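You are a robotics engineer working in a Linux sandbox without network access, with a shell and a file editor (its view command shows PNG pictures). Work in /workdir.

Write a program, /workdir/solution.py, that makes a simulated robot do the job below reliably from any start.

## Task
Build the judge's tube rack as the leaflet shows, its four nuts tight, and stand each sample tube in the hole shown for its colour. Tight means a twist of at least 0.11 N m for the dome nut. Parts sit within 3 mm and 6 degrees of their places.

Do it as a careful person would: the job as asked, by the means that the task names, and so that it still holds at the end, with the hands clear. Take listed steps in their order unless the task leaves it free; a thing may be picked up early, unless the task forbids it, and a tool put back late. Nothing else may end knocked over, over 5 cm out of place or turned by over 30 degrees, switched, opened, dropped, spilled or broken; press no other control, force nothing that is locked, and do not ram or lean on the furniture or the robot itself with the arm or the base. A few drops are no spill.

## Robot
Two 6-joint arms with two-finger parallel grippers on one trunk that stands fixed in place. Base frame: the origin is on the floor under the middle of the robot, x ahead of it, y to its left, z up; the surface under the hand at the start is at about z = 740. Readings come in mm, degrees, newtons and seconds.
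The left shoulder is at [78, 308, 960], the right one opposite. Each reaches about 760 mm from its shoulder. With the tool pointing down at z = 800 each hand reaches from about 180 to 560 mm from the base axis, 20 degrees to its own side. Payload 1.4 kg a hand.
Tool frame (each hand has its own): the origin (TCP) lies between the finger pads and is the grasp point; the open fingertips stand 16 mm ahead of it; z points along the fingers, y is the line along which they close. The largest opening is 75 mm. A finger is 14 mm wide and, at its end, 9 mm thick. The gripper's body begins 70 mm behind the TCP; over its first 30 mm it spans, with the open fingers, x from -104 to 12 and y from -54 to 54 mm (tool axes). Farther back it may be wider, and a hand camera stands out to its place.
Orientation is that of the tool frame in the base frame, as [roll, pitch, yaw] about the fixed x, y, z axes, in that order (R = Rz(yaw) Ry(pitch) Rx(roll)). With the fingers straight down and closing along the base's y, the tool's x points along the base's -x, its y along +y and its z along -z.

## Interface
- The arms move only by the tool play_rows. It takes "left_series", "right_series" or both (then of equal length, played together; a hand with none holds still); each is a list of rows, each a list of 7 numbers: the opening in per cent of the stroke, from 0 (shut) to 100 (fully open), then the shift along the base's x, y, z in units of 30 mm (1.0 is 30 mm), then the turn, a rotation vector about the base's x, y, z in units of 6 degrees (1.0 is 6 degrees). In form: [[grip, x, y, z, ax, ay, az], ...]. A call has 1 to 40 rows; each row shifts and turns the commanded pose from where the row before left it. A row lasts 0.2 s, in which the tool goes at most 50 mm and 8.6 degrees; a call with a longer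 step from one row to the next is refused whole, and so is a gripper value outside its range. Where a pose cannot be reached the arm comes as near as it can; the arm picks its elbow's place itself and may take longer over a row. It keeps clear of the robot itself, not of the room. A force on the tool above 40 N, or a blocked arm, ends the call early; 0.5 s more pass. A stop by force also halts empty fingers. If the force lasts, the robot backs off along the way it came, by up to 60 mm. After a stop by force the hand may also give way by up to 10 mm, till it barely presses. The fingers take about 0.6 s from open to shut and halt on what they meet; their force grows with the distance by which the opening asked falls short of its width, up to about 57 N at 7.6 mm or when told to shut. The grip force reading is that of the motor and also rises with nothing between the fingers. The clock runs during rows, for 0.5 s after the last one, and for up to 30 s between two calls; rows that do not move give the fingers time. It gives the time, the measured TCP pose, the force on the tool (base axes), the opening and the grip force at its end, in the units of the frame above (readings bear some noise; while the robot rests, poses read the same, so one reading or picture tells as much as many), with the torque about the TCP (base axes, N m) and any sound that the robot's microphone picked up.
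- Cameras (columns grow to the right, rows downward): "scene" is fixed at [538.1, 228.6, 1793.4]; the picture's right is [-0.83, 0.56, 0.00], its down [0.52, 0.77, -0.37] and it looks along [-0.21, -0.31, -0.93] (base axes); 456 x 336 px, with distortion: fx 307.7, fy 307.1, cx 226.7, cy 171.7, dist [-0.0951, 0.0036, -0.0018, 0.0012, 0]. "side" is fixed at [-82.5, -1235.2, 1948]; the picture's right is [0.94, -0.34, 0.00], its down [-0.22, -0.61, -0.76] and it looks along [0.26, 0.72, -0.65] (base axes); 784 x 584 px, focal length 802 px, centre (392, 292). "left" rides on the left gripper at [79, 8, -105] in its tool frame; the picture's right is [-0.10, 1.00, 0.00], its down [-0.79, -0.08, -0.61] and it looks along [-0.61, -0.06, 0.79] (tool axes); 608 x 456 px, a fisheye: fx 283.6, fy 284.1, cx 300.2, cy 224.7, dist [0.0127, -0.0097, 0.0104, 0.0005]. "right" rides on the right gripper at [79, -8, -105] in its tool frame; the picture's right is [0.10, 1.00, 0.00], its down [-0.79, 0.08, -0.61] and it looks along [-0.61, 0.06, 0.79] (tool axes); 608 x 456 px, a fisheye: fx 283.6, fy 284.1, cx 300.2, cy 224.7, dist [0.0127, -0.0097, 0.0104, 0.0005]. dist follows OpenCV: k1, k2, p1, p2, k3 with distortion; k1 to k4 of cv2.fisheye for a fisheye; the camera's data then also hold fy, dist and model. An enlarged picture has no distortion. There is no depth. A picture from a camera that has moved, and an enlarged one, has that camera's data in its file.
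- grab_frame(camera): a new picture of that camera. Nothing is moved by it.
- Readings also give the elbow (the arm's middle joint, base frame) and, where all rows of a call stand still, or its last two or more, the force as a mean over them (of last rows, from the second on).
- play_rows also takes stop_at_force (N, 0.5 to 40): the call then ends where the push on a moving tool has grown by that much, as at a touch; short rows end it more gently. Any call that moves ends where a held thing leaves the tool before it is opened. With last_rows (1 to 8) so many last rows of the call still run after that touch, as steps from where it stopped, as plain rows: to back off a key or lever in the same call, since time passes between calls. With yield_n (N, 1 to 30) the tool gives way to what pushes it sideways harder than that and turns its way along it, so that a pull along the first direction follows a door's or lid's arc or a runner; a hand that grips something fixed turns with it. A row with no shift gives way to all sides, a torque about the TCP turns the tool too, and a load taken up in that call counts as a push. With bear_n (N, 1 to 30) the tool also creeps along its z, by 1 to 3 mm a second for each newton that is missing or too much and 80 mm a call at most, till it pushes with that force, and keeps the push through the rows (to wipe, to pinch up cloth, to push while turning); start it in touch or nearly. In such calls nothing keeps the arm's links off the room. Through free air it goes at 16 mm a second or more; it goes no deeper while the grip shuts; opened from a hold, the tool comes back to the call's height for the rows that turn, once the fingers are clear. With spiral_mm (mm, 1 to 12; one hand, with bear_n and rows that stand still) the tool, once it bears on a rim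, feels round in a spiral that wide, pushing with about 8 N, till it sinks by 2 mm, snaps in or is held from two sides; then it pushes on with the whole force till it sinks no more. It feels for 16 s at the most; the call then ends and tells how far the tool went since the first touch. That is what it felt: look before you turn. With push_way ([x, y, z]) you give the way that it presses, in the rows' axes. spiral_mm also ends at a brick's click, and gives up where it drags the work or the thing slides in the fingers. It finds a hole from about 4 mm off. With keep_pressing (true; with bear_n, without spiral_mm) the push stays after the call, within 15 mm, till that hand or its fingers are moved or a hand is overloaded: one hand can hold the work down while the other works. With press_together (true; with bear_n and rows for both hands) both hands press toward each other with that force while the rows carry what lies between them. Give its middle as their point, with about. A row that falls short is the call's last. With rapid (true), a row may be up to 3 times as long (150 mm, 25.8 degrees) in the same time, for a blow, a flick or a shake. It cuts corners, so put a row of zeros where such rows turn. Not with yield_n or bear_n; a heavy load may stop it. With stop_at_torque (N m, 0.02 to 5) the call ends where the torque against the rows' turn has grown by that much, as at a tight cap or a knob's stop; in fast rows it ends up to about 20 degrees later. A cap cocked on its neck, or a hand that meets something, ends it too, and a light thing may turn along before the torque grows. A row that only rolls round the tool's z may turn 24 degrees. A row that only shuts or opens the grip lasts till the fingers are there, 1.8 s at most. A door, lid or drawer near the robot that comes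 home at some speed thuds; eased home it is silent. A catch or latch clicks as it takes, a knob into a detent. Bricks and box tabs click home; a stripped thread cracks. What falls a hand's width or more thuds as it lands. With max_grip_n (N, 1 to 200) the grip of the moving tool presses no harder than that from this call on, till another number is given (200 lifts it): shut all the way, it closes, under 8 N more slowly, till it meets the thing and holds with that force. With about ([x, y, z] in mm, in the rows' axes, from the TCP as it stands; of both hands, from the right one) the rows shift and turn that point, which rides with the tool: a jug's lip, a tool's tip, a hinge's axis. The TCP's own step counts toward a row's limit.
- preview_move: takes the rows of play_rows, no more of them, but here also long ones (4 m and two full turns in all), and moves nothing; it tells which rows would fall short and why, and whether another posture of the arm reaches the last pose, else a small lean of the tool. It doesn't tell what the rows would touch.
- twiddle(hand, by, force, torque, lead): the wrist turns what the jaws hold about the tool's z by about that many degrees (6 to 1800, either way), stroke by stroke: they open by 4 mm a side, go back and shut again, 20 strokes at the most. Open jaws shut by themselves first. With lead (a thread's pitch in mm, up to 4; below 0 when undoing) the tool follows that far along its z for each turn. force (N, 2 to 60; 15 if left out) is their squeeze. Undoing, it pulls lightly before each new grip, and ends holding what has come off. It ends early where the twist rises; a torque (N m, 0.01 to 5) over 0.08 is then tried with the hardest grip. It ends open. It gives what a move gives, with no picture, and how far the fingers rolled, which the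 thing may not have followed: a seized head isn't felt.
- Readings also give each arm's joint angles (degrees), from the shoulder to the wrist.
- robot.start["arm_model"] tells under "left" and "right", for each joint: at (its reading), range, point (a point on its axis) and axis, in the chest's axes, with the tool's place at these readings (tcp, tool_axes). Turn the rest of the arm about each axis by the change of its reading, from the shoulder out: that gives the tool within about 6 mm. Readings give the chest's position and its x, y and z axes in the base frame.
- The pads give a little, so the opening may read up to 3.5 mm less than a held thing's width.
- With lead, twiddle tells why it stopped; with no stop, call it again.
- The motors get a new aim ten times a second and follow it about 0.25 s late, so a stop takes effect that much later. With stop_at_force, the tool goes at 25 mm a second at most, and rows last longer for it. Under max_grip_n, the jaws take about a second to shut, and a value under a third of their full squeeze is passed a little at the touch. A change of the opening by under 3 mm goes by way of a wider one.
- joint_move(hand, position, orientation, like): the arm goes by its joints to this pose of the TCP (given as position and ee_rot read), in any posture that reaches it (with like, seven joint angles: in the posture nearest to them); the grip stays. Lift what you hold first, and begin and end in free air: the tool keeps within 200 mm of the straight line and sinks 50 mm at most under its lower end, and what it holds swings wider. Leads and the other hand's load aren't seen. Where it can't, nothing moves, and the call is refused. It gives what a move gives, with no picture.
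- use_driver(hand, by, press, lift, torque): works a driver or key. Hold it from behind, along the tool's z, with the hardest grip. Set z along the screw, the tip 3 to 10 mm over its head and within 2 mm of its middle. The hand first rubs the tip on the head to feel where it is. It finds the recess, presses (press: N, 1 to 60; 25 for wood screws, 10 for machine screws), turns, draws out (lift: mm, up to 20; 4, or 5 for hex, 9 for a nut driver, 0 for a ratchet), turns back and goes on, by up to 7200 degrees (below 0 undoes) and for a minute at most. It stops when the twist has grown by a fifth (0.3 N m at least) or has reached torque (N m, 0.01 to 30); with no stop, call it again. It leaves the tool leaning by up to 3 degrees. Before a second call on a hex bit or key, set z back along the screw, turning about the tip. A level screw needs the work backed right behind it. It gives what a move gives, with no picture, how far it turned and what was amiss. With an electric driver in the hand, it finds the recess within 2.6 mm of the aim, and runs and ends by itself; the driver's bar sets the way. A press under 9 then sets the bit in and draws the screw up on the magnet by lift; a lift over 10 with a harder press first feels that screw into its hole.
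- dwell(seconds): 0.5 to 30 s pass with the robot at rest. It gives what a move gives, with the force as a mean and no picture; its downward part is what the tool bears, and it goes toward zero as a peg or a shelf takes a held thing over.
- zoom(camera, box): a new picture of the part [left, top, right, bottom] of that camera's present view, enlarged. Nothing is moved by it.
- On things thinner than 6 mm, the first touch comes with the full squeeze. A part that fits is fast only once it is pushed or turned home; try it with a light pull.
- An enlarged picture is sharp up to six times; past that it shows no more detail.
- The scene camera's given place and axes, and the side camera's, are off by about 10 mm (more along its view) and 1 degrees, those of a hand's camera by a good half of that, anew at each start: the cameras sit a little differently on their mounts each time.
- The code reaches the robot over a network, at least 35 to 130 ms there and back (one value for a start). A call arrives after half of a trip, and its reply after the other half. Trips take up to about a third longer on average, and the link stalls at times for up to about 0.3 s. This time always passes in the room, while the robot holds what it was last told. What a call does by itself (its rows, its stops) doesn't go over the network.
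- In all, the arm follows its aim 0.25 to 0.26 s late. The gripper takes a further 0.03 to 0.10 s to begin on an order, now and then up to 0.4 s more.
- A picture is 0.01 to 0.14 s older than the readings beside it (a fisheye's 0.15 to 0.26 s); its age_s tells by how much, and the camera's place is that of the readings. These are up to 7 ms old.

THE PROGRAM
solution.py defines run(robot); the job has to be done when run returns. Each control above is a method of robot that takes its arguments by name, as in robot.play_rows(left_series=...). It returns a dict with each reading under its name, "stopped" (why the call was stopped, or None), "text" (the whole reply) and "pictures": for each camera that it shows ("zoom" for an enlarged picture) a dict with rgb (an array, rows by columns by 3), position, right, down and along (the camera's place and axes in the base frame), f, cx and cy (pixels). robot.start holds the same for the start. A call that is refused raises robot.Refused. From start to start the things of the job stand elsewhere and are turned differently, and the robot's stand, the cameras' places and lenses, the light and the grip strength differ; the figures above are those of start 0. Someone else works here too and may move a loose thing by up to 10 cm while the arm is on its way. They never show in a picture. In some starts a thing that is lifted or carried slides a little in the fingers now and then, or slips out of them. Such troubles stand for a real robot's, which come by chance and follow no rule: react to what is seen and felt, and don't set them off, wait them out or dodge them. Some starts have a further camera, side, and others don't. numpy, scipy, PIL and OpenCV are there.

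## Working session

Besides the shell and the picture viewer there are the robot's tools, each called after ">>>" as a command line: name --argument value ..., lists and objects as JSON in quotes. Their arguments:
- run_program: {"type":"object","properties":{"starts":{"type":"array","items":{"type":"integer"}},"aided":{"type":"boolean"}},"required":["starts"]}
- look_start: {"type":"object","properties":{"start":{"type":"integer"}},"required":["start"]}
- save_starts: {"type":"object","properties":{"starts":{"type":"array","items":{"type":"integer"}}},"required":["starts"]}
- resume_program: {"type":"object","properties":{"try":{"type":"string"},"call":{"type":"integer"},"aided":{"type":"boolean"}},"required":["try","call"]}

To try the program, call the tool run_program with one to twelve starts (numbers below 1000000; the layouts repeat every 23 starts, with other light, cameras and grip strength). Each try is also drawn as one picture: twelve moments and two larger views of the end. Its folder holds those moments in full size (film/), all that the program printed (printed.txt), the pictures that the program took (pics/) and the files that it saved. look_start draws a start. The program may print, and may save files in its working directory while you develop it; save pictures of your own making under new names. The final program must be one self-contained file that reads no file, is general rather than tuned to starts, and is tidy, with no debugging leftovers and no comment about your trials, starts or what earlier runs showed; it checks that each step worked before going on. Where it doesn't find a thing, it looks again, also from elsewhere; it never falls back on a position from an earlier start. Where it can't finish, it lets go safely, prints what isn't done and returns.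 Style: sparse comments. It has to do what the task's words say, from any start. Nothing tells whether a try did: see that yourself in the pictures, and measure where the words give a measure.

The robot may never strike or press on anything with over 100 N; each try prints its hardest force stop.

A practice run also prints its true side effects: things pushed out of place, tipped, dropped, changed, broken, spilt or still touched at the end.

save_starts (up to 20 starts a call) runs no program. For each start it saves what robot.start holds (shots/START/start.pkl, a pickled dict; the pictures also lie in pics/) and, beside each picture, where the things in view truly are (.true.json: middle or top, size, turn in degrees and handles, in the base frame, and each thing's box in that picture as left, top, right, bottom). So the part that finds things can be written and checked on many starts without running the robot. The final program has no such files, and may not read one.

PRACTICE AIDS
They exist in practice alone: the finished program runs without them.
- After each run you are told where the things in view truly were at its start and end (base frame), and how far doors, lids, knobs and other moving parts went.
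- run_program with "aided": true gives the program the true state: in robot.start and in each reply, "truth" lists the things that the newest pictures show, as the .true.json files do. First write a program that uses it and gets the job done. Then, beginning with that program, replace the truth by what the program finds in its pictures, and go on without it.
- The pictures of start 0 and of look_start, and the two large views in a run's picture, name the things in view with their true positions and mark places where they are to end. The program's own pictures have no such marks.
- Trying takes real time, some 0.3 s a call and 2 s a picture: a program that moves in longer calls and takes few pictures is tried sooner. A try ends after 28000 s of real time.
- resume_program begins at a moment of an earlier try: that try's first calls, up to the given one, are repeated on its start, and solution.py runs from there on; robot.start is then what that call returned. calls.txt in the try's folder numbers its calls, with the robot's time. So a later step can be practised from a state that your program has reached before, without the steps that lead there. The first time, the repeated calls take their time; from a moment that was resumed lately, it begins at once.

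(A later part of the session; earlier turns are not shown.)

```bash
cd /workdir; cat src/e_calib.py src/f_find.py
```

```text
# ---------------------------------------------------------------- calibration

class Thing:
    def __init__(self, kind, pose):
        self.kind, self.pose = kind, pose
        self.colour, self.score = None, 1.0
        self.examined = self.tight = False
        self.turns = 0.0

    @property
    def place(self):
        return self.pose[:3, 3]

    @property
    def lying(self):
        return abs(self.pose[2, 2]) < 0.5

    @property
    def body(self):
        """Points on its surface, in its own axes."""
        if self.kind in SIZES:
            length, radius = SIZES[self.kind]
            return np.vstack([circle_edge(EZ * z, radius, 10)[:, :3] for z in np.linspace(0, length, length // 14 + 2)])
        return box_points((-74, -29, -4 if self.kind == "plate" else -11), (74, 29, 0), 12)

    @property
    def points(self):
        return apply(self.pose, self.body)

    @property
    def middle(self):
        return self.points.mean(0)

    @property
    def outline(self):
        return OUTLINES[self.kind]

    def channel(self, picture):
        return picture.in_colour() if self.kind in ("board", "tube") else picture


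def mask_hand(picture):
    """Marks the parts of a picture that the hand itself covers."""
    for s in (1, -1):
        finger = (FINGER_POINTS[::5] + (0, picture.opening / 2 - 1.5, 0)) * (1, s, 1)
        picture.hide(apply(picture.tool, finger))
    picture.hide(apply(picture.tool, box_points((-104, -54, -100), (16, 54, -62), 20)))
    return picture


def replace_camera(picture):
    """Puts a picture where the arm's present model says that it was taken."""
    picture.tool = picture.hand.model.frames(picture.q, picture.causes)[6]
    picture.pose = picture.tool @ picture.hand.model.mount


def level(z):
    return frame(EZ * z)


def overhead(picture, plane, cell):
    """A picture laid onto a plane as a map (rows along x, columns along y), and where it shows that plane."""
    coarse = apply(plane, grid(np.arange(*MAP_X, 6) + 3, np.arange(*MAP_Y, 6) + 3, (0,))).reshape(np.ptp(MAP_X) // 6, -1, 3)
    uv = np.dstack([picture.project(coarse), norm(coarse - picture.pose[:3, 3], axis=2)]).astype(np.float32)
    uv = cv2.resize(uv, None, fx=6 / cell, fy=6 / cell)
    shown = cv2.remap(picture.free, uv[..., :2], None, cv2.INTER_NEAREST) & (uv[..., 2] < 560)
    return cv2.remap(picture.rgb, uv[..., :2], None, cv2.INTER_LINEAR), shown > 0


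def on_map(cells, cell):
    return (np.asarray(cells) + 0.5) * cell + (MAP_X[0], MAP_Y[0])


def table_colour(picture):
    view, shown = overhead(picture, level(TABLE), 6)
    return np.median(view[shown], 0)


def rectangles(mask, cell, z):
    """Yields the pose (x along the longer side), length and width of each patch of a map."""
    mask = cv2.morphologyEx(cv2.morphologyEx(np.uint8(mask), cv2.MORPH_CLOSE, np.ones((3, 3))), cv2.MORPH_OPEN, np.ones((3, 3)))
    for contour in cv2.findContours(mask, cv2.RETR_EXTERNAL, cv2.CHAIN_APPROX_SIMPLE)[0]:
        middle, sides, angle = cv2.minAreaRect(np.float32(on_map(contour[..., ::-1], cell)))
        if cv2.contourArea(contour) * cell ** 2 > 0.7 * sides[0] * sides[1]:
            yield flat((*middle, z), (angle + 90 * (sides[1] > sides[0])) * DEG), max(sides), min(sides)


def cork_coloured(view):
    red, green, blue = np.moveaxis(view.astype(np.float32), 2, 0)
    return (red > 1.3 * blue) & (red > green) & (green > 115)


def rough_landmarks(picture):
    """Yields what looks like the cork board or like a black slab of the rack, in a picture whose place is rough."""
    view, shown = overhead(picture, level(BASE_TOP), 3)
    view = view * 150.0 / table_colour(picture)
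    for pose, length, width in rectangles(shown & cork_coloured(view), 3, BOARD_TOP):
        if 160 < length < 270 and 110 < width < 210:
            yield Thing("board", flat(pose[:3, 3], wrap(yaw_of(pose), 90 * DEG)))
    for pose, length, width in rectangles(shown & (view.mean(2) < 80), 3, PLATE_TOP - 2):
        if 115 < length < 200 and 42 < width < 100:
            yield Thing("slab", pose)


class Calibration:
    """Fits both arms' models, and the places of the base and the plates, to pictures of them."""

    def __init__(self, hands):
        self.hands, self.marks, self.sightings = hands, [], []

    def add(self, picture, mark, pose, information, slack=1.0):
        """Notes a landmark, or with None the hand's own fingers, as fitted to a picture."""
        seen = inv(picture.pose) @ pose
        shake = np.diag(np.repeat([0.35, 0.07 * DEG] if mark else [0.1, 0.03 * DEG], 3)) @ adjoint(inv(seen)).T
        doubt = 2 * inv(information + np.diag([1e-4] * 3 + [1.0] * 3)) + shake.T @ shake
        self.sightings.append((picture, mark, seen, np.linalg.cholesky(inv(doubt)).T / slack))

    def solve(self, rounds):
        size = 132 + 3 * len(self.marks)
        for _ in range(rounds):
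            scaled = np.concatenate([hand.model.scaled for hand in self.hands])
            H = np.diag(np.r_[np.ones(132), np.tile([1e-4, 1e-4, 1.0], len(self.marks))])
            g = np.r_[scaled, np.zeros(size - 132)]
            cameras = {}
            for picture, mark, seen, weights in self.sightings:
                model = picture.hand.model
                J, first = np.zeros((6, size)), 66 * self.hands.index(picture.hand)
                if mark is None:
                    expected, motion = inv(model.mount), np.eye(66)[36:42] * model.spread
                else:
                    if picture not in cameras:
                        cameras[picture] = model.camera(picture.q, picture.causes)
                    camera, motion = cameras[picture]
                    expected, column = inv(camera) @ mark.pose, 132 + 3 * self.marks.index(mark)
                    J[:, column:column + 3] = np.eye(6)[:, [0, 1, 5]]
                J[:, first:first + 66] = -adjoint(inv(expected)) @ motion
                J, r = weights @ J, weights @ unstep(inv(seen) @ expected)
                trust = 1 / max(1, norm(r) / 4)
                H += trust * J.T @ J
                g += trust * J.T @ r
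            x = -np.linalg.solve(H, g)
            for i, hand in enumerate(self.hands):
                hand.model.set(hand.model.scaled + x[66 * i:66 * i + 66])
            for mark, (dx, dy, spin) in zip(self.marks, x[132:].reshape(-1, 3)):
                mark.pose = mark.pose @ flat((dx, dy, 0), spin)

    def find_fingers(self, pictures):
        """Finds the open fingers in pictures whose background differs."""
        picture = copy.copy(pictures[0])
        picture.cache = {"grey": np.float32(np.percentile([p.rgb[..., 1] for p in pictures], 75, axis=0))}
        picture.free, picture.pose = np.ones_like(picture.free), picture.hand.model.mount
        rows = finger_outline(np.mean([p.opening for p in pictures]))
        trials = [frame(picture.pose[:3, 2] * depth) for depth in range(-15, 16, 5)]
        pose, _ = slide(picture, trials, lambda camera: rows, 18, 1.5)
        self.add(picture, None, *fit(picture, pose, lambda camera: rows, (8, 8, 10, 0.5, 0.5, 0.5), 5))

    def rough_fit(self, picture):
        """Adds what one picture shows, to landmarks that are known or new."""
        replace_camera(picture)
        eye = picture.pose[:3, 3]
        for rough in rough_landmarks(picture):
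            view = rough.channel(picture)
            trials = [shifted(rough.pose @ flat((0, 0, 0), a * DEG), (rough.place - eye) * k)
                      for a in (-5, 0, 5) for k in (-0.14, -0.07, 0, 0.07, 0.14)]
            pose = slide(view, trials, rough.outline, 12, 2)[0]
            for window in (12, 5):
                pose, information = fit(view, pose, rough.outline, (30, 30, 30, 5, 5, 6), window)
            score, share = support(view, pose, rough.outline)
            upright = frame(eye, turn(cross(pose[:3, 2], EZ))) @ frame(-eye) @ pose
            if score < 0.7 or share < 0.8 or pose[2, 2] < np.cos(11 * DEG) or abs(upright[2, 3] - rough.place[2]) > 30:
                continue
            rough.pose = flat((*upright[:2, 3], rough.place[2]), yaw_of(upright))
            mark = next((m for m in self.marks if m.kind == rough.kind
                         and norm(m.place - rough.place) < (44 if m.kind == "slab" else 120)), rough)
            if mark is rough:
                self.marks.append(mark)
            half = flat((0, 0, 0), np.pi * (mark.pose[:3, 0] @ pose[:3, 0] < 0))
            self.add(picture, mark, pose @ half, adjoint(half).T @ information @ adjoint(half), 3 if mark.kind == "slab" else 1.5)
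        self.solve(2)
        picture.cache.clear()

    def begin(self, pictures):
        for hand in self.hands:
            self.find_fingers([p for p in pictures if p.hand is hand])
        self.solve(3)
        for picture in pictures:
            replace_camera(picture)
            mask_hand(picture)
        for picture in sorted(pictures, key=lambda p: p.pose[2, 2]):
            self.rough_fit(picture)
        self.settle(pictures)

    def settle(self, pictures):
        self.solve(4)
        for picture in pictures:
            replace_camera(picture)
            picture.cache.clear()

    def refine(self, pictures, marks, reach):
        """Fits anew to all that the pictures show of these landmarks, which are off by up to reach."""
        self.marks, self.sightings = list(marks), [s for s in self.sightings if s[1] is None]
        for picture in pictures:
            channels = {}
            for mark in marks:
                rows = seen_from(picture, mark.pose, mark.outline)
                if norm(mark.place - picture.pose[:3, 3]) > 500 or \
                        picture.shows(picture.project(apply(mark.pose, rows[:, :3]))).mean() < (0.5 if mark.kind == "board" else 0.8):
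                    continue
                view = channels.setdefault(mark.kind, None) or mark.channel(picture)
                channels[mark.kind] = view
                pose = slide(view, [mark.pose], mark.outline, reach, 1.2)[0]
                pose, information = fit(view, pose, mark.outline, (reach, reach, reach, 1.5, 1.5, 2), 3)
                if support(view, pose, mark.outline)[0] > 0.5:
                    self.add(picture, mark, pose, information)
            picture.cache.clear()
        self.settle(pictures)


# ---------------------------------------------------------------- finding things

CELL = 1.5
HUES = {"red": 0, "yellow": 50, "green": 112, "blue": 222}


def mosaic(pictures, plane):
    """The median of the pictures on a plane, with the table at a grey of 150, and how many show each spot."""
    layers, count = [], 0
    for picture in pictures:
        view, shown = overhead(picture, plane, CELL)
        view = cv2.multiply(view, (*150 / table_colour(picture), 0))
        view[~shown] = 255
        layers.append(view)
        count = count + shown
    layers = np.array(layers)
    layers.sort(0, kind="stable")
    return np.take_along_axis(layers, np.maximum(count - 1, 0)[None, ..., None] // 2, 0)[0] * (count > 0)[..., None], count


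def map_values(view, points):
    return sample(view, ((np.asarray(points)[None, :, :2] - (MAP_X[0], MAP_Y[0])) / CELL - 0.5)[..., ::-1])[0]


def peaks(score, least, distance):
    """Yields the places of a map's peaks, the highest first."""
    score = score.copy()
    while score.max() > least:
        i, j = np.unravel_index(score.argmax(), score.shape)
        yield on_map((i, j), CELL), score[i, j]
        cv2.circle(score, (int(j), int(i)), round(distance / CELL), float(least), -1)


def find_board(view):
    for pose, length, width in rectangles(cork_coloured(view), CELL, BOARD_TOP):
        if abs(length - 200) < 25 and abs(width - 150) < 25:
            return Thing("board", flat(pose[:3, 3], wrap(yaw_of(pose) + 90 * DEG, np.pi)))
    return None


def find_slabs(view, count):
    """The base, known by its white label, and the plates."""
    dark = np.clip((110 - view.max(2).astype(np.float32)) / 50, 0, 1) * (count > 1)
    offsets = grid(*[np.arange(-60, 61) * CELL] * 2, (0,))
    angles, scores = np.arange(0, 180, 5) * DEG, []
    for angle in angles:
        x, y, _ = abs(offsets @ turn(EZ * angle)).T
        inside, around = (x < 72) & (y < 27), (x < 88) & (y < 43) & ((x > 78) | (y > 33))
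        scores.append(cv2.filter2D(dark, -1, np.float32(inside / inside.sum() - around / around.sum()).reshape(121, 121)))
    best, slabs = np.argmax(scores, 0).astype(np.float32), []
    for place, strength in itertools.islice(peaks(np.max(scores, 0), 0.6, 62), 3):
        pose = flat((*place, BASE_TOP), angles[round(best[tuple(np.int32((place - on_map((0, 0), CELL)) / CELL))])])
        label = grid(np.arange(-26, 27, 2), np.arange(-41, -31), (0,))
        whites = [np.percentile(map_values(view, apply(pose, label * s)).min(1), 60) for s in (1, -1)]
        slabs.append((max(whites), pose @ flat((0, 0, 0), np.pi * np.argmax(whites))))
    return [Thing("base", pose) if white > 165 else Thing("plate", shifted(pose, EZ * (PLATE_TOP - BASE_TOP)))
            for white, pose in slabs]


def colour_maps(view):
    """For each cap colour, how surely each pixel has it."""
    hue, saturation, value = np.moveaxis(cv2.cvtColor(view.astype(np.float32), cv2.COLOR_RGB2HSV), 2, 0)
    strong = np.clip((saturation - 0.28) / 0.17, 0, 1) * (value > 45)
    return {name: strong * (abs(wrap(hue - HUES[name], 360)) < (10 if name == "yellow" else 15 if name == "red" else 35))
            for name in HUES}


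def colour_scores(view):
    return {colour: cv2.GaussianBlur(likeness, (0, 0), 3.5 / CELL) - cv2.GaussianBlur(likeness, (0, 0), 14 / CELL)
            for colour, likeness in colour_maps(view).items()}


def find_leaflet(view):
    """The middle of the leaflet's foot, with x pointing away from the robot."""
    red, green, blue = cv2.split(cv2.blur(view.astype(np.float32), (3, 3)))
    cream = np.clip((red - (green + blue) / 2 - 2) / 5, 0, 1) * (red < 1.25 * blue) * (green > 115)
    offsets = grid(np.arange(-45, 46) * CELL, np.arange(-145, 146) * CELL, (0,))
    best = (0.25, None)
    for angle in np.arange(-16, 17, 2) * DEG:
        x, y, _ = (offsets @ turn(EZ * angle)).T
        kernel = np.sign(x) * (abs(x) < 15) * (abs(y) < 212)
        score = cv2.filter2D(cream, -1, np.float32(kernel / np.sum(kernel > 0)).reshape(91, 291), borderType=cv2.BORDER_CONSTANT)
        score[:round(340 / CELL)] = 0
        for place, strength in itertools.islice(peaks(score, best[0], 1), 1):
            best = (strength, flat((*place, TABLE), angle))
    return best[1]


def read_map(pictures, leaflet):
    """The colour that the leaflet shows for each hole, or None."""
    plane = leaflet @ frame(R=turn(-EY * 66 * DEG)) @ frame((-200, 0, 0))
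    scores = colour_scores(mosaic(pictures, plane)[0])
    dots = grid(np.arange(230, 285, 2), np.arange(-170, -60, 2), (0,))[:, None] + HOLES[:, [1, 0, 2]] * (1, -1, 0)
    values = np.array([map_values(score, dots.reshape(-1, 3)).reshape(-1, 6) for score in scores.values()])
    values = values[:, values.max(0).sum(1).argmax()]
    return [list(scores)[k] for k in values.argmax(0)] if values.max(0).min() > 0.25 else None


def best_views(pictures, point, count, size=14):
    around = point + grid((-size, size), (-size, size), (0, 2 * size))
    showing = [p for p in pictures if p.shows(p.project(around)).all()]
    return sorted(showing, key=lambda p: norm(p.pose[:3, 3] - point))[:count]


def vote(pictures, pose, outline, reach):
    """Shifts an outline over the ground to where the pictures together bear it out best. Returns how well, and there."""
    if not pictures:
        return 0.0, pose
    shifts, total = grid(*[np.arange(-reach, reach + 0.1, 1.25)] * 2, (0,)), []
    for picture in pictures:
        rows = seen_from(picture, pose, outline)
        uv, normals = lay_over(picture, pose, rows)
        middle = apply(pose, rows[:, :3].mean(0))
        moved = uv + (picture.project(middle + shifts) - picture.project(middle))[:, None]
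        blur = 0.8 if picture.lens is not None else max(1, round(0.4 * picture.scale(middle)))
        scores = agreement(picture.slopes(blur), moved, normals, rows[:, 9]).mean(1)
        total.append((scores + cv2.dilate(scores.reshape(round(len(shifts) ** 0.5), -1), np.ones((3, 3))).ravel()) / 2)
    total = np.sort(total, 0)[len(total) // 4:].mean(0)
    return total.max(), shifted(pose, shifts[total.argmax()])


def find_tubes(pictures, leaflet):
    """Upright tubes, the surest first."""
    view, count = mosaic(pictures, level(TABLE + 116))
    tubes = []
    for colour, score in colour_scores(view).items():
        for place, strength in peaks(score * (count > 1), 0.4, 20):
            tube = Thing("tube", frame((*place, TABLE + 6)))
            views = [tube.channel(p) for p in best_views(pictures, tube.place + EZ * 95, 6)]
            if views and apply(inv(leaflet), tube.place)[0] < 0:
                tube.colour = colour
                tube.score, tube.pose = vote(views, tube.pose, tube.outline, 4)
                tubes.append(tube)
    return sorted(tubes, key=lambda tube: -tube.score)


def resting_poses(kind, lying):
    """The ways in which a small part can rest on the ground at the origin."""
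    if not lying:
        return [flat((0, 0, 0), a * DEG) for a in (range(0, 60, 15) if kind == "nut" else (0,))]
    length, radius = SIZES[kind]
    side = frame((-length / 2, 0, radius), turn(EY * 90 * DEG) @ turn(EZ * 30 * DEG * (kind == "nut")))
    return [flat((0, 0, 0), a * DEG) @ side for a in range(0, 180 if kind in ("short", "long") else 360, 10 if kind == "long" else 20)]


def guesses(pictures, place, reach, lying):
    """For each kind of small part, how well it would explain the pictures of a place, and in which pose."""
    return {kind: max((vote(pictures, shifted(pose, place), OUTLINES[kind], reach) for pose in resting_poses(kind, lying)),
                      key=lambda guess: guess[0]) for kind in ("short", "long", "nut")}


def dark_spots(view, allowed):
    grey = cv2.GaussianBlur(view.mean(2, dtype=np.float32), (0, 0), 1.0)
    around = cv2.morphologyEx(grey, cv2.MORPH_CLOSE, cv2.getStructuringElement(cv2.MORPH_ELLIPSE, (17, 17)))
    return list(itertools.islice(peaks(cv2.GaussianBlur((around - grey) * allowed, (0, 0), 2.2), 7, 13), 60))


def region(points):
    cells = (np.asarray(points)[:, :2] - (MAP_X[0], MAP_Y[0])) / CELL - 0.5
    shape = round(np.ptp(MAP_X) / CELL), round(np.ptp(MAP_Y) / CELL)
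    return cv2.fillConvexPoly(np.zeros(shape, np.uint8), cv2.convexHull(np.int32(np.round(cells[:, ::-1]))), 1) > 0


def corners(pose, x, y):
    return apply(pose, grid((-x, x), (-y, y), (0,)))


def table_top(view):
    """Where the map shows the table's top."""
    plain = cv2.morphologyEx(np.uint8(abs(view - np.float32(156)).max(2) < 25), cv2.MORPH_OPEN, np.ones((9, 9)))
    contour = max(cv2.findContours(plain, cv2.RETR_EXTERNAL, cv2.CHAIN_APPROX_SIMPLE)[0], key=cv2.contourArea)
    return region(on_map(contour[:, 0, ::-1], CELL))


def best_guess(guessed):
    """The kind that some guesses point to. A short spacer's outline also fits the foot of the other parts."""
    if guessed["long"][0] > max(0.44, guessed["short"][0] - 0.12):
        return "long"
    return "nut" if guessed["nut"][0] > guessed["short"][0] - 0.035 else "short"


def find_parts(pictures, table, board, covers):
    """What may be spacers and nuts, the surest first. covers holds the corners of all that hides the ground."""
    pictures = [copy.copy(picture) for picture in pictures]
    for picture in pictures:
        picture.free = picture.free.copy()
        for points in covers:
            if apply(inv(picture.pose), points)[:, 2].max() > 0:
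                picture.hide(points)
    grounds = [(TABLE, table & ~region(corners(board.pose, 75, 100)) if board else table)]
    if board:
        pegs = np.any([region(corners(board.pose @ frame(peg), 6, 6)) for peg in PEGS], 0)
        grounds.append((BOARD_TOP, region(corners(board.pose, 73, 98)) & ~pegs))
    spots = []
    for z, allowed in grounds:
        view, count = mosaic(pictures, level(z + 1))
        view[count == 0] = 130
        spots += [(strength, np.r_[place, z]) for place, strength in dark_spots(view, allowed & (count > 0))]
    parts = []
    for strength, place in sorted(spots, key=lambda spot: -spot[0]):
        views = best_views(pictures, place, 7, 4)
        if not views or any(norm((part.place - place)[:2]) < 17 and part.score > 0.6 for part in parts):
            continue
        if vote(views[:4], frame(place), OUTLINES["short"], 5)[0] + strength / 200 > 0.45:
            guessed = guesses(views, place, 5, False)
            part = Thing(best_guess(guessed), guessed[best_guess(guessed)][1])
            part.score = guessed[part.kind][0] + min(strength, 45) / 150 - 0.2 / len(views)
            parts.append(part)
    parts.sort(key=lambda part: -part.score)
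    return [part for i, part in enumerate(parts) if all(norm(part.place - other.place) > 14 for other in parts[:i])]
```

```bash
cd /workdir; cat src/g_scene.py src/h_plan.py
```

```text
# ---------------------------------------------------------------- the scene

STEPS = [("short", RODS), ("plate", [EZ * 18]), ("long", RODS + EZ * 18), ("plate", [EZ * 60]),
         ("nut", RODS + EZ * 60), ("tube", HOLES)]
SMALL = ("short", "long", "nut")


def crosses_slab(camera, points, z):
    """Whether the line of sight to each point meets a slab of the rack at that height, and whether before the point."""
    t = (z - camera[2]) / np.where(points[:, 2] == camera[2], 1e-6, points[:, 2] - camera[2])
    hit = camera + t[:, None] * (points - camera)
    return (abs(hit[:, 0]) < 75) & (abs(hit[:, 1]) < 30) & (t > 0), t < 1


class Rack(Thing):
    """The base, with the parts built onto it posed in its own axes."""

    def __init__(self, pose):
        super().__init__("base", pose)
        self.parts = []

    @property
    def decks(self):
        return [0.0] + [part.place[2] for part in self.parts if part.kind == "plate"]

    def open_seats(self):
        """The kind of part that comes next, and the places that still lack one."""
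        for kind, seats in STEPS:
            seats = [seat for seat in seats if not any(part.kind == kind and norm(part.place - seat) < 1 for part in self.parts)]
            if seats:
                return kind, sorted(seats, key=lambda seat: abs(seat[0]) * 10 - apply(self.pose, seat)[0])
        return None, []

    def bare_from(self, rod):
        return max([0] + [part.points[:, 2].max() for part in self.parts
                          if part.kind == "plate" or norm((part.place - rod)[:2]) < 1])

    def outline(self, camera):
        rows = [label_outline(camera)]
        rows += [side_edges(camera, rod, 2.45, self.bare_from(rod) + 2, ROD_TIP - 2, 0, 5) for rod in RODS
                 if self.bare_from(rod) < ROD_TIP - 6]
        rows += [side_edges(camera, part.place, 6, 2, 36, 0, 6) for part in self.parts if part.kind == "long"]
        rows = np.vstack(rows)
        for z in self.decks[1:]:
            rows = rows[~np.all(crosses_slab(camera, rows[:, :3], z), 0)]
        for deck in self.decks:
            rim = moved_outline(lambda eye: slab_outline(SLAB, eye, 4 if deck else 8), frame(EZ * deck))(camera)
            rim = rim[(rim[:, 1] > -28) | (abs(rim[:, 0]) > 42) | (deck > 0)]
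            for z in set(self.decks) - {deck}:
                rim = rim[~crosses_slab(camera, rim[:, :3], z)[0]]
            rows = np.vstack([rows, rim])
        return rows

    def raise_on(self, relief, without, spared):
        """Draws the rack into a relief, but for some of its parts and the rod at a spared place."""
        relief.block(corners(self.pose, 74, 29), BASE_TOP + self.decks[-1])
        relief.block(apply(self.pose, grid((-30, 30), (-43, -29), (0,))), BASE_TOP - 2)
        for rod in RODS:
            if spared is None or norm((rod - spared)[:2]) > 1:
                relief.post(apply(self.pose, rod), 2.5, BASE_TOP + ROD_TIP)
        for part in self.parts:
            if part not in without:
                relief.block(apply(self.pose, part.points), BASE_TOP + part.points[:, 2].max())


class Scene:
    """What is known of the table."""

    def __init__(self):
        self.board = self.leaflet = self.rack = self.colours = self.table = None
        self.stand, self.block, self.loose, self.leads = [], [], [], []

    def wanted(self, kind):
        return COUNTS[kind] - sum(part.kind == kind for part in self.rack.parts)

    def ground(self, place):
        on_board = self.board and np.all(abs(apply(inv(self.board.pose), place)[:2]) < (75, 100))
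        return BOARD_TOP if on_board else TABLE

    def relief(self, *without, spared=None):
        relief = Relief()
        if self.board:
            relief.block(corners(self.board.pose, 75, 100), BOARD_TOP)
            for peg in PEGS:
                relief.post(apply(self.board.pose, peg), 1.5, BOARD_TOP + 11)
        if self.leaflet is not None:
            for depth in range(0, 140, 7):
                relief.block(apply(self.leaflet, grid((depth - 2, 200), (-218, 218), (0,))), TABLE + 10 + 2.2 * depth)
        for points in self.stand + self.block + [thing.points for thing in self.loose if thing not in without]:
            relief.block(points, points[:, 2].max())
        if self.rack and self.rack not in without:
            self.rack.raise_on(relief, without, spared)
        return relief

    def covers(self):
        """The corners of what hides the table."""
        hiding = [thing.points for thing in self.loose + [self.rack] if thing.kind in ("base", "plate", "tube")]
        hiding += [apply(self.rack.pose, part.points) for part in self.rack.parts]
        hiding += [apply(self.rack.pose, grid((-32, 32), (-45, -29), (-11, -2)))]
        return hiding + [np.vstack(pieces) for pieces in (self.stand, self.block) if pieces]

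    def note_stand(self, plates):
        if len(plates) == 2 and abs(norm(plates[0].place - plates[1].place) - 90) < 8:
            middle = frame((plates[0].place + plates[1].place) / 2, plates[0].pose[:3, :3])
            self.stand = [apply(middle, grid(x, y, z)) for x, y, z in (
                ((-55, -41), (-83, 83), (-18, -4)), ((41, 55), (-83, 83), (-18, -4)), ((-41, 41), (-8, 8), (-18, -12)))]

    def note_block(self, tubes):
        if len(tubes) == 6:
            middle, sides, angle = cv2.minAreaRect(np.float32([tube.place[:2] for tube in tubes]))
            if max(sides) < 115:
                x, y = np.array(sides) / 2 + 25
                self.block = [apply(flat((*middle, TABLE), angle * DEG), grid((-x, x), (-y, y), (0, 42)))]

    def take_in_slabs(self, pictures):
        """Finds the board, the base and the loose plates. Returns them."""
        view, count = mosaic(pictures, level(750))
        self.board = find_board(view) or self.board
        slabs = find_slabs(view, count)
        if self.rack and self.rack.parts:
            tops = find_slabs(*mosaic(pictures, level(BASE_TOP + self.rack.decks[-1] - 1)))
            trials = [flat((*top.place[:2], BASE_TOP), yaw_of(top.pose) + half) for top in tops for half in (0, np.pi)]
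            votes = [vote(best_views(pictures, pose[:3, 3], 5), pose, self.rack.outline, 6) for pose in trials + [self.rack.pose]
                     if pose[:3, 0] @ self.rack.pose[:3, 0] > 0]
            self.rack.pose = max(votes, key=lambda v: v[0])[1]
        else:
            self.rack = next((Rack(slab.pose) for slab in slabs if slab.kind == "base"), None)
        if not self.rack:
            return []
        plates = [slab for slab in slabs if slab.kind == "plate" and norm(slab.place - self.rack.place) > 50]
        self.loose = plates[:self.wanted("plate")]
        for plate in self.loose:
            heights = [frame((*plate.place[:2], z), plate.pose[:3, :3]) for z in (PLATE_TOP, self.ground(plate.place) + 4)]
            plate.pose = max((vote(best_views(pictures, plate.place, 6), pose, OUTLINES["slab"], 8) for pose in heights),
                             key=lambda v: v[0])[1]
        return [mark for mark in (self.board, self.rack) if mark] + self.loose

    def take_in_rest(self, pictures):
        view = mosaic(pictures, level(TABLE + 1))[0]
        if self.leaflet is None or self.colours is None:
            self.leaflet = find_leaflet(view)
            if self.leaflet is None:
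                return
            self.colours = read_map(pictures, self.leaflet)
        self.note_stand(self.loose)
        tubes = [tube for tube in find_tubes(pictures, self.leaflet) if tube.score > 0.15
                 and np.any(abs(apply(inv(self.rack.pose), tube.place)[:2]) > (74, 29))][:self.wanted("tube")]
        self.note_block(tubes)
        self.loose += tubes
        self.table = table_top(view) & ~region(apply(self.leaflet, grid((-6, 300), (-220, 220), (0,))))
        parts = find_parts(pictures, self.table & ~region(corners(self.rack.pose, 76, 31)), self.board, self.covers())
        count = sum(self.wanted(kind) for kind in SMALL)
        self.loose += parts[:count]
        self.leads = parts[count:count + 6]

    def on_table(self, points, margin):
        inside = cv2.distanceTransform(np.uint8(np.pad(self.table, 1)), cv2.DIST_L2, 3)[1:-1, 1:-1] * CELL
        return map_values(inside, points) > margin

    def complete(self):
        if not self.rack or not self.colours:
            return False
        found = [sum(thing.kind in kinds for thing in self.loose) for kinds in (("plate",), ("tube",), SMALL)]
        return found == [self.wanted("plate"), self.wanted("tube"), sum(map(self.wanted, SMALL))]


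# ---------------------------------------------------------------- choosing grasps

HALF_TURN = flat((0, 0, 0), np.pi)


class Hold:
    """A way of gripping a thing: the tool's pose in the thing's axes, and the thing's width between the fingers.

    A rough hold only serves to bring the thing nearer and to set it down as it was.
    """

    def __init__(self, point, axes, width, cost, force=25, pad=11, gaps=(18, 10), rough=False):
        self.tool = frame(point, axes) @ frame((0, 0, -pad))
        self.width, self.cost, self.force, self.gaps, self.rough = width, cost, force, gaps, rough

    def poses(self, thing):
        """The poses in which the thing may be taken to be."""
        stretched = thing.kind == "nut" and not thing.lying and self.tool[2, 2] > -0.6
        return alike(Thing("short", thing.pose) if stretched else thing)


def pad_height(lean, pad=11):
    """How far the middle of the pads is above the fingers' lowest corner."""
    return (16 - pad) * np.cos(lean * DEG) + 6.7 * abs(np.sin(lean * DEG))


def base_holds():
    """By a rod, with the fingers closing toward the weight."""
    return [Hold(rod + EZ * 50, facing(np.arctan2(rod[1], rod[0]) + (side + skew) * DEG, lean * DEG), 5,
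                 abs(skew) / 15 + abs(lean - 30) / 40, 60, 6, (24,))
            for rod in RODS for side in (90, -90) for skew in (0, -20, 20, -40, 40) for lean in (10, 30, 45)]


def plate_holds(depth):
    """Across its width, or by two of its large holes."""
    edges = [Hold((x, 0, pad_height(lean) - depth), facing(0, lean * DEG), 58, abs(lean) / 50 + abs(x) / 60, 40, gaps=(15,))
             for x in (0, -20) for lean in (-15, 0, 15, 30, 45)]
    return edges + [Hold((a + b) / 2, facing(np.arctan2(a[0] - b[0], b[1] - a[1]), lean * DEG), norm(a - b) - 18,
                         2.5 + abs(lean - 40) / 30 + 0.7 * (a[1] != b[1]), 40,
                         16 + (6.7 * np.sin(lean * DEG) - min(depth, 6)) / np.cos(lean * DEG), (13,))
                    for a, b in itertools.permutations(HOLES, 2) if a[0] - b[0] == 32 and a[1] + b[1] <= 0
                    for lean in (20, 35, 45, 52)]


def standing_holds(kind):
    """From above, and leaning ever farther out. At the end of its reach the hand rolls, to lift its camera off the table."""
    width, low = 2 * SIZES[kind][1], {"short": 3, "long": 24, "nut": 1.5, "tube": 99}[kind]
    options = [(lean, low, 11) for lean in (0, 12, 25, 36, 46, 54, -15, -28)]
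    options += {"short": [(57, 6.5, 13)], "nut": [(56.5, 5, 13)], "long": [(61.5, 24, 13), (64, 29, 14)], "tube": [(62, 99, 11)]}[kind]
    found = [Hold(EZ * (low + pad_height(lean, pad)), facing(0, lean * DEG), width, (lean / 45) ** 2 + pad - 11, pad=pad)
             for lean, low, pad in options]
    for (lean, roll), side in itertools.product(((58, 20), (60, 27), (61.5, 32), (63, 36), (64.3, 40), (66.5, 45)), (1, -1)):
        axes = facing(0, lean * DEG, side * roll * DEG)
        height = 0.3 + 18 * (kind == "long") - ((hand_points(width + 8) - EZ * 13.5) @ axes[2]).min()
        found += [Hold(EZ * height, axes, width, roll / 4, pad=13.5, gaps=(8,), rough=True)] * (kind != "tube")
    return found


def lying_holds(kind):
    """Slanting along the part, so that it can be stood up, or else from its side or its ends."""
    (length, radius), along = SIZES[kind], {"short": 8, "long": 29, "nut": 6, "tube": 102}[kind]
    found = [Hold((-np.sign(lean) * (1 + pad_height(90 - abs(lean)) - radius), 0, along), facing(0, lean * DEG), 2 * radius, 1)
             for lean in (-50, -42, -35, 53, 60)]
    for lean, ends in itertools.product((0, 25, 42, 54), (0, 1)[:1 + (kind != "tube")]):
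        for heading in (90, -90) if ends else (0, 180):
            axes = turn(EY * 90 * DEG) @ facing(heading * DEG, lean * DEG)
            found.append(Hold((1 + pad_height(lean) - radius, 0, length / 2 if ends else min(along, 0.65 * length)), axes,
                              length if ends else 2 * radius, 2 + ends + (lean / 45) ** 2, rough=True))
    return found


def holds(thing):
    if thing.kind == "base":
        return base_holds()
    if thing.kind == "plate":
        return plate_holds(7 if thing.place[2] > TABLE + 14 else 3.8)
    return lying_holds(thing.kind) if thing.lying else standing_holds(thing.kind)


def alike(thing):
    """The poses that look the same as a thing's own."""
    if thing.kind == "base":
        return [thing.pose]
    if thing.kind == "plate":
        return [thing.pose, thing.pose @ HALF_TURN]
    if thing.lying:
        spin = np.arctan2(thing.pose[2, 1], thing.pose[2, 0])
        ends = [np.eye(4), frame(EZ * SIZES[thing.kind][0], turn(EX * np.pi))][:1 + (thing.kind in ("short", "long"))]
        return [thing.pose @ flat((0, 0, 0), spin + half) @ end for half in (0, np.pi) for end in ends]
    spins = [a + off for a in range(0, 360, 60) for off in (-12, 0, 12)] if thing.kind == "nut" else range(0, 360, 10)
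    return [thing.pose @ flat((0, 0, 0), a * DEG) for a in spins]


class Stance:
    """A thing's pose with a hand on it, what that costs, and how far above its seat the hand has to stop."""

    def __init__(self, cost=np.inf, pose=None, opening=None, drop=0):
        self.cost, self.pose, self.opening, self.drop = cost, pose, opening, drop


def posture_cost(hand, M):
    q, short = hand.model.guess(M)
    room = joint_room(q) / DEG
    if short > -0.5 or room < 1:
        return np.inf, q
    shunned = sum(cost for other, cost in hand.shunned if abs(other - q).max() < 14 * DEG)
    return (max(0, 22 - room) / 14) ** 2 + max(0, 1 + short / 25) + 0.2 * norm(q[4:]) + shunned, q


def best_stance(hand, tool, poses, relief, openings, drops=(0,), limit=np.inf):
    """The cheapest of a thing's poses for a hand whose tool has a given pose in the thing's axes."""
    best = Stance(limit)
    for (cost, q), pose in sorted(((posture_cost(hand, pose @ tool), pose) for pose in poses), key=lambda option: option[0][0]):
        for drop, (k, opening) in itertools.product(drops, enumerate(openings)):
            extra = cost + drop / 25 + 0.8 * k
            if extra >= best.cost:
                continue
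            margin = clearance(hand, q, relief, opening, tool=shifted(pose @ tool, EZ * drop), close=True)
            total = extra + {14: 0, 6: 0.3, 2: 1.2, 0: 3, -1: np.inf}[margin]
            if total < best.cost and posture_cost(hand, shifted(pose @ tool, EZ * 75))[0] < 50:
                best = Stance(total, pose, opening, drop)
    return best if best.pose is not None else Stance()


class Goal:
    """Where a thing is to go: its pose, in the rack's axes if it goes there."""
    DROPS = {"short": (0, 15, 30, 45), "long": (0, 15), "tube": (1, 6, 12)}

    def __init__(self, scene, thing, pose, on_rack=False):
        self.scene, self.kind, self.local, self.on_rack = scene, thing.kind, pose, on_rack
        self.drops = self.DROPS.get(self.kind, (0,)) if on_rack else (0, 2, 4)
        self.relief = scene.relief(thing, spared=pose[:3, 3] if on_rack else None)

    @property
    def pose(self):
        return self.scene.rack.pose @ self.local if self.on_rack else self.local

    def stance(self, hand, tool, width, lying=False, limit=np.inf):
        if lying:
            side = flat((0, 0, 0), np.pi) @ frame((SIZES[self.kind][0] / 2, 0, SIZES[self.kind][1]), turn(-EY * 90 * DEG))
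            poses = [self.pose @ flat((0, 0, 0), a * DEG) @ side for a in range(0, 360, 15)]
        else:
            poses = alike(Thing("short" if self.kind == "nut" else self.kind, self.pose))
        return best_stance(hand, tool, poses, self.relief, [width + (20 if self.kind == "base" else 7)], self.drops, limit)


class Plan:
    def __init__(self, cost=np.inf, thing=None, hand=None, hold=None, pick=None, goal=None, end=None):
        self.cost, self.thing, self.hand, self.hold, self.pick, self.goal, self.end = cost, thing, hand, hold, pick, goal, end


def pickings(hands, thing, relief):
    """The ways of picking a thing up, the cheapest first."""
    found = []
    for hold, hand in itertools.product(holds(thing), hands):
        if norm((thing.middle - hand.root)[:2]) < 800:
            pick = best_stance(hand, hold.tool, hold.poses(thing), relief, [hold.width + gap for gap in hold.gaps])
            if pick.pose is not None:
                found.append(Plan(hold.cost + 0.3 * hand.parked + pick.cost, thing, hand, hold, pick))
    return sorted(found, key=lambda plan: plan.cost)


def plan_move(picks, goal, limit=np.inf):
    """The best of some ways of picking a thing up, to take it to its goal in one move."""
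    best = Plan(limit)
    for plan in picks:
        if plan.cost < best.cost and not (plan.hold.rough and goal.on_rack):
            end = goal.stance(plan.hand, plan.hold.tool, plan.hold.width, plan.hold.rough and plan.thing.lying, best.cost - plan.cost)
            if end.pose is not None:
                best = Plan(plan.cost + end.cost, plan.thing, plan.hand, plan.hold, plan.pick, goal, end)
    return best if best.hand else Plan()


@contextlib.contextmanager
def supposing(thing, pose):
    real, thing.pose = thing.pose, pose
    yield
    thing.pose = real


def spans(hands, points):
    """How far points are from each arm's shoulder, seen from above."""
    return np.array([norm((points - hand.root)[..., :2], axis=-1) for hand in hands])


def spaced(poses, count, distance):
    """The first of some poses on the table that differ from each other."""
    chosen = []
    while len(poses) and len(chosen) < count:
        chosen.append(poses[0])
        poses = poses[norm(poses[:, :2, 3] - poses[0, :2, 3], axis=1) + 100 * norm(poses[:, :2, 0] - poses[0, :2, 0], axis=1) > distance]
    return chosen


def free_spots(scene, hands, thing):
    """Poses in which a thing could be set down on the table within easy reach, the best first."""
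    spots, relief = grid(np.arange(250, 680, 15), np.arange(-450, 451, 15), (TABLE,)), scene.relief(thing)
    if thing.kind == "plate":
        poses = np.array([flat(spot + EZ * 4, a * DEG) for spot in spots[::2] for a in range(0, 180, 30)])
        room = relief.room(poses[:, None, :3, 3] + SLAB[::6, :3] @ poses[:, :3, :3].transpose(0, 2, 1)).min(1)
    else:
        poses = np.array([frame(spot) for spot in spots])
        room = relief.room(spots)
    places = poses[:, :3, 3]
    far = spans(hands, places)
    cost = np.maximum(75 - room, 0) / 15 + np.maximum(far.max(0) - 430, 0) / 60 + np.maximum(far.min(0) - 440, 0) / 30 \
        + np.maximum(320 - places[:, 0], 0) / 50
    usable = (room > (65 if thing.kind == "tube" else 24)) & scene.on_table(places, 100 if thing.kind == "plate" else 50)
    return spaced(poses[usable][cost[usable].argsort()], 30, 60)


def site_costs(hands, relief, poses):
    """How awkward it would be to build the rack in each of some poses, and how much room it would have."""
    def placed(points):
        return poses[:, None, :3, 3] + points @ poses[:, :3, :3].transpose(0, 2, 1)
    rods = placed(RODS)
    far = spans(hands, rods)
    room = relief.room(placed(np.vstack([box_points((-74, -29, 0), (74, 29, 1), 20), grid((-30, 0, 30), (-43,), (0,))]))).min(1)
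    tall = (relief.height(rods, 60) > TABLE + 80).mean(1)
    return (np.maximum(far.min(0).max(1) - 435, 0) / 14) ** 2 + np.maximum(far.max(0).mean(1) - 520, 0) / 45 + 2 * tall \
        + np.maximum(290 - rods[..., 0].min(1), 0) / 35 + np.maximum(50 - room, 0) / 25 + 0.7 * poses[:, 0, 0] ** 2, room


def plan_site(scene, hands):
    """A move of the base to where the hands can work on it much better, if there is one."""
    rack, relief = scene.rack, scene.relief(scene.rack)
    plates = [(plate, pickings(hands, plate, scene.relief(plate))) for plate in scene.loose if plate.kind == "plate"]

    def plates_cost(pose):
        with supposing(rack, pose):
            return sum(min(plan_move(picks, Goal(scene, plate, frame(EZ * 18), True)).cost, 9) for plate, picks in plates) / 2

    poses = np.array([flat(place, a * DEG) for place in grid(np.arange(250, 500, 12), np.arange(-400, 401, 15), (BASE_TOP,))
                      for a in range(0, 360, 15)])
    costs, room = site_costs(hands, relief, poses)
    best = Plan(site_costs(hands, relief, rack.pose[None])[0][0] + plates_cost(rack.pose) - 1.5)
    usable = (room > 18) & scene.on_table(poses[:, :3, 3], 80) & (costs < best.cost)
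    picks = pickings(hands, rack, relief)
    for pose in spaced(poses[usable][costs[usable].argsort()], 60, 50):
        cost = site_costs(hands, relief, pose[None])[0][0] + apart(pose, rack.pose)[1] / 2
        plan = plan_move(picks, Goal(scene, rack, pose), best.cost - cost)
        plan.cost += cost + (plates_cost(pose) if plan.hand else 0)
        best = plan if plan.cost < best.cost else best
    return best


def plan_detour(scene, hands, thing, picks, goal=None):
    """A move of a thing to a free spot, from where it is easier to take to its goal."""
    best = Plan()
    for rank, spot in enumerate(free_spots(scene, hands, thing)):
        plan = plan_move(picks, Goal(scene, thing, spot), best.cost - rank / 3)
        if plan.hand and goal:
            with supposing(thing, plan.end.pose):
                plan.cost += min(plan_move(pickings(hands, thing, scene.relief(thing)), goal).cost, 30)
        plan.cost += rank / 3
        best = plan if plan.cost < best.cost else best
        if best.cost < picks[0].cost + 3 + rank / 2:
            break
    return best


def plan_part(scene, hands, pairs):
    """The best move toward getting one of some things onto its seat: straight there, or to a handier place first."""
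    picks = {thing: pickings(hands, thing, scene.relief(thing)) for thing in dict(pairs)}
    best = Plan()
    for rank, (thing, seat) in enumerate(pairs):
        if best.cost < 5 and not np.array_equal(seat, pairs[rank - 1][1]):
            break
        plan = plan_move(picks[thing], Goal(scene, thing, frame(seat), True), best.cost)
        best = plan if plan.hand else best
    for thing, seat in dict(pairs[::-1]).items():
        if picks[thing] and picks[thing][0].cost + 4 < best.cost and (thing.kind != "tube" or thing.lying):
            plan = plan_detour(scene, hands, thing, picks[thing], Goal(scene, thing, frame(seat), True))
            plan.cost += 2.5
            best = plan if plan.cost < best.cost else best
    return best if best.hand else plan_clearing(scene, hands, [thing for thing in picks if not picks[thing]])


def plan_clearing(scene, hands, things):
    """A move that takes a small part out of the way of one of some things."""
    for thing in things:
        others = sorted((other for other in scene.loose if other.kind in SMALL and other is not thing),
                        key=lambda other: norm(other.place - thing.place))
        for count, other in enumerate(others[:5], 1):
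            cleared = copy.copy(scene)
            cleared.loose = [kept for kept in scene.loose if kept not in others[:count]]
            picks = pickings(hands, thing, cleared.relief(thing)) and pickings(hands, other, scene.relief(other))
            if picks:
                return plan_detour(scene, hands, other, picks)
    return Plan()


def plan_view(scene, hands, point):
    """A hand and a pose from which its camera sees a point from near by."""
    relief, options = scene.relief(), []
    for hand, heading, lean, height in itertools.product(hands, range(0, 360, 20), (0, 20, 40, 55), (75, 110, 150)):
        M = frame(point + EZ * height, facing(heading * DEG, lean * DEG)) @ frame((0, 0, -lean / 2))
        cost, q = posture_cost(hand, M)
        options.append((cost + lean / 40 + height / 40 + 0.3 * hand.parked, hand, M, q))
    for cost, hand, M, q in sorted(options, key=lambda option: option[0]):
        sight = np.linspace(point + EZ * 12, apply(M, hand.model.mount[:3, 3]), 30)[4:]
        if cost < np.inf and clearance(hand, q, relief, 50, tool=M) == MARGINS[0] and relief.headroom(sight, 2) > 0:
            return hand, M
    raise Trouble("a place cannot be seen from near by")


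NUT_GAP = 24


def nut_grip(foot, heading, height):
    """The tool over a nut's seat, with the fingertips at a height above it."""
    return frame(foot + EZ * (16 + height), facing(heading))


def plan_strokes(scene, hands, nut):
    """The hand that can best turn a nut, and the first and last heading of its swing."""
    foot = apply(scene.rack.pose, nut.place)
    relief, best = scene.relief(*[part for part in scene.rack.parts if part.kind == "nut"], spared=nut.place), (-np.inf, None, 0, 0)
    for hand in hands:
        ahead, run = np.arctan2(*(foot - hand.root)[1::-1]), []
        for heading in ahead + np.arange(110, -111, -10) * DEG:
            M = nut_grip(foot, heading, 3)
            cost, q = posture_cost(hand, M)
            free = cost < 3.5 and clearance(hand, q, relief, NUT_GAP, tool=M, close=True) >= 0
            run = (run + [(heading, cost)])[-19:] if free else []
            worth = len(run) - 4 * np.mean([cost for _, cost in run] or [0])
            if len(run) > 6 and worth > best[0]:
                best = (worth, hand, run[0][0], run[-1][0])
    return best[1:]
```

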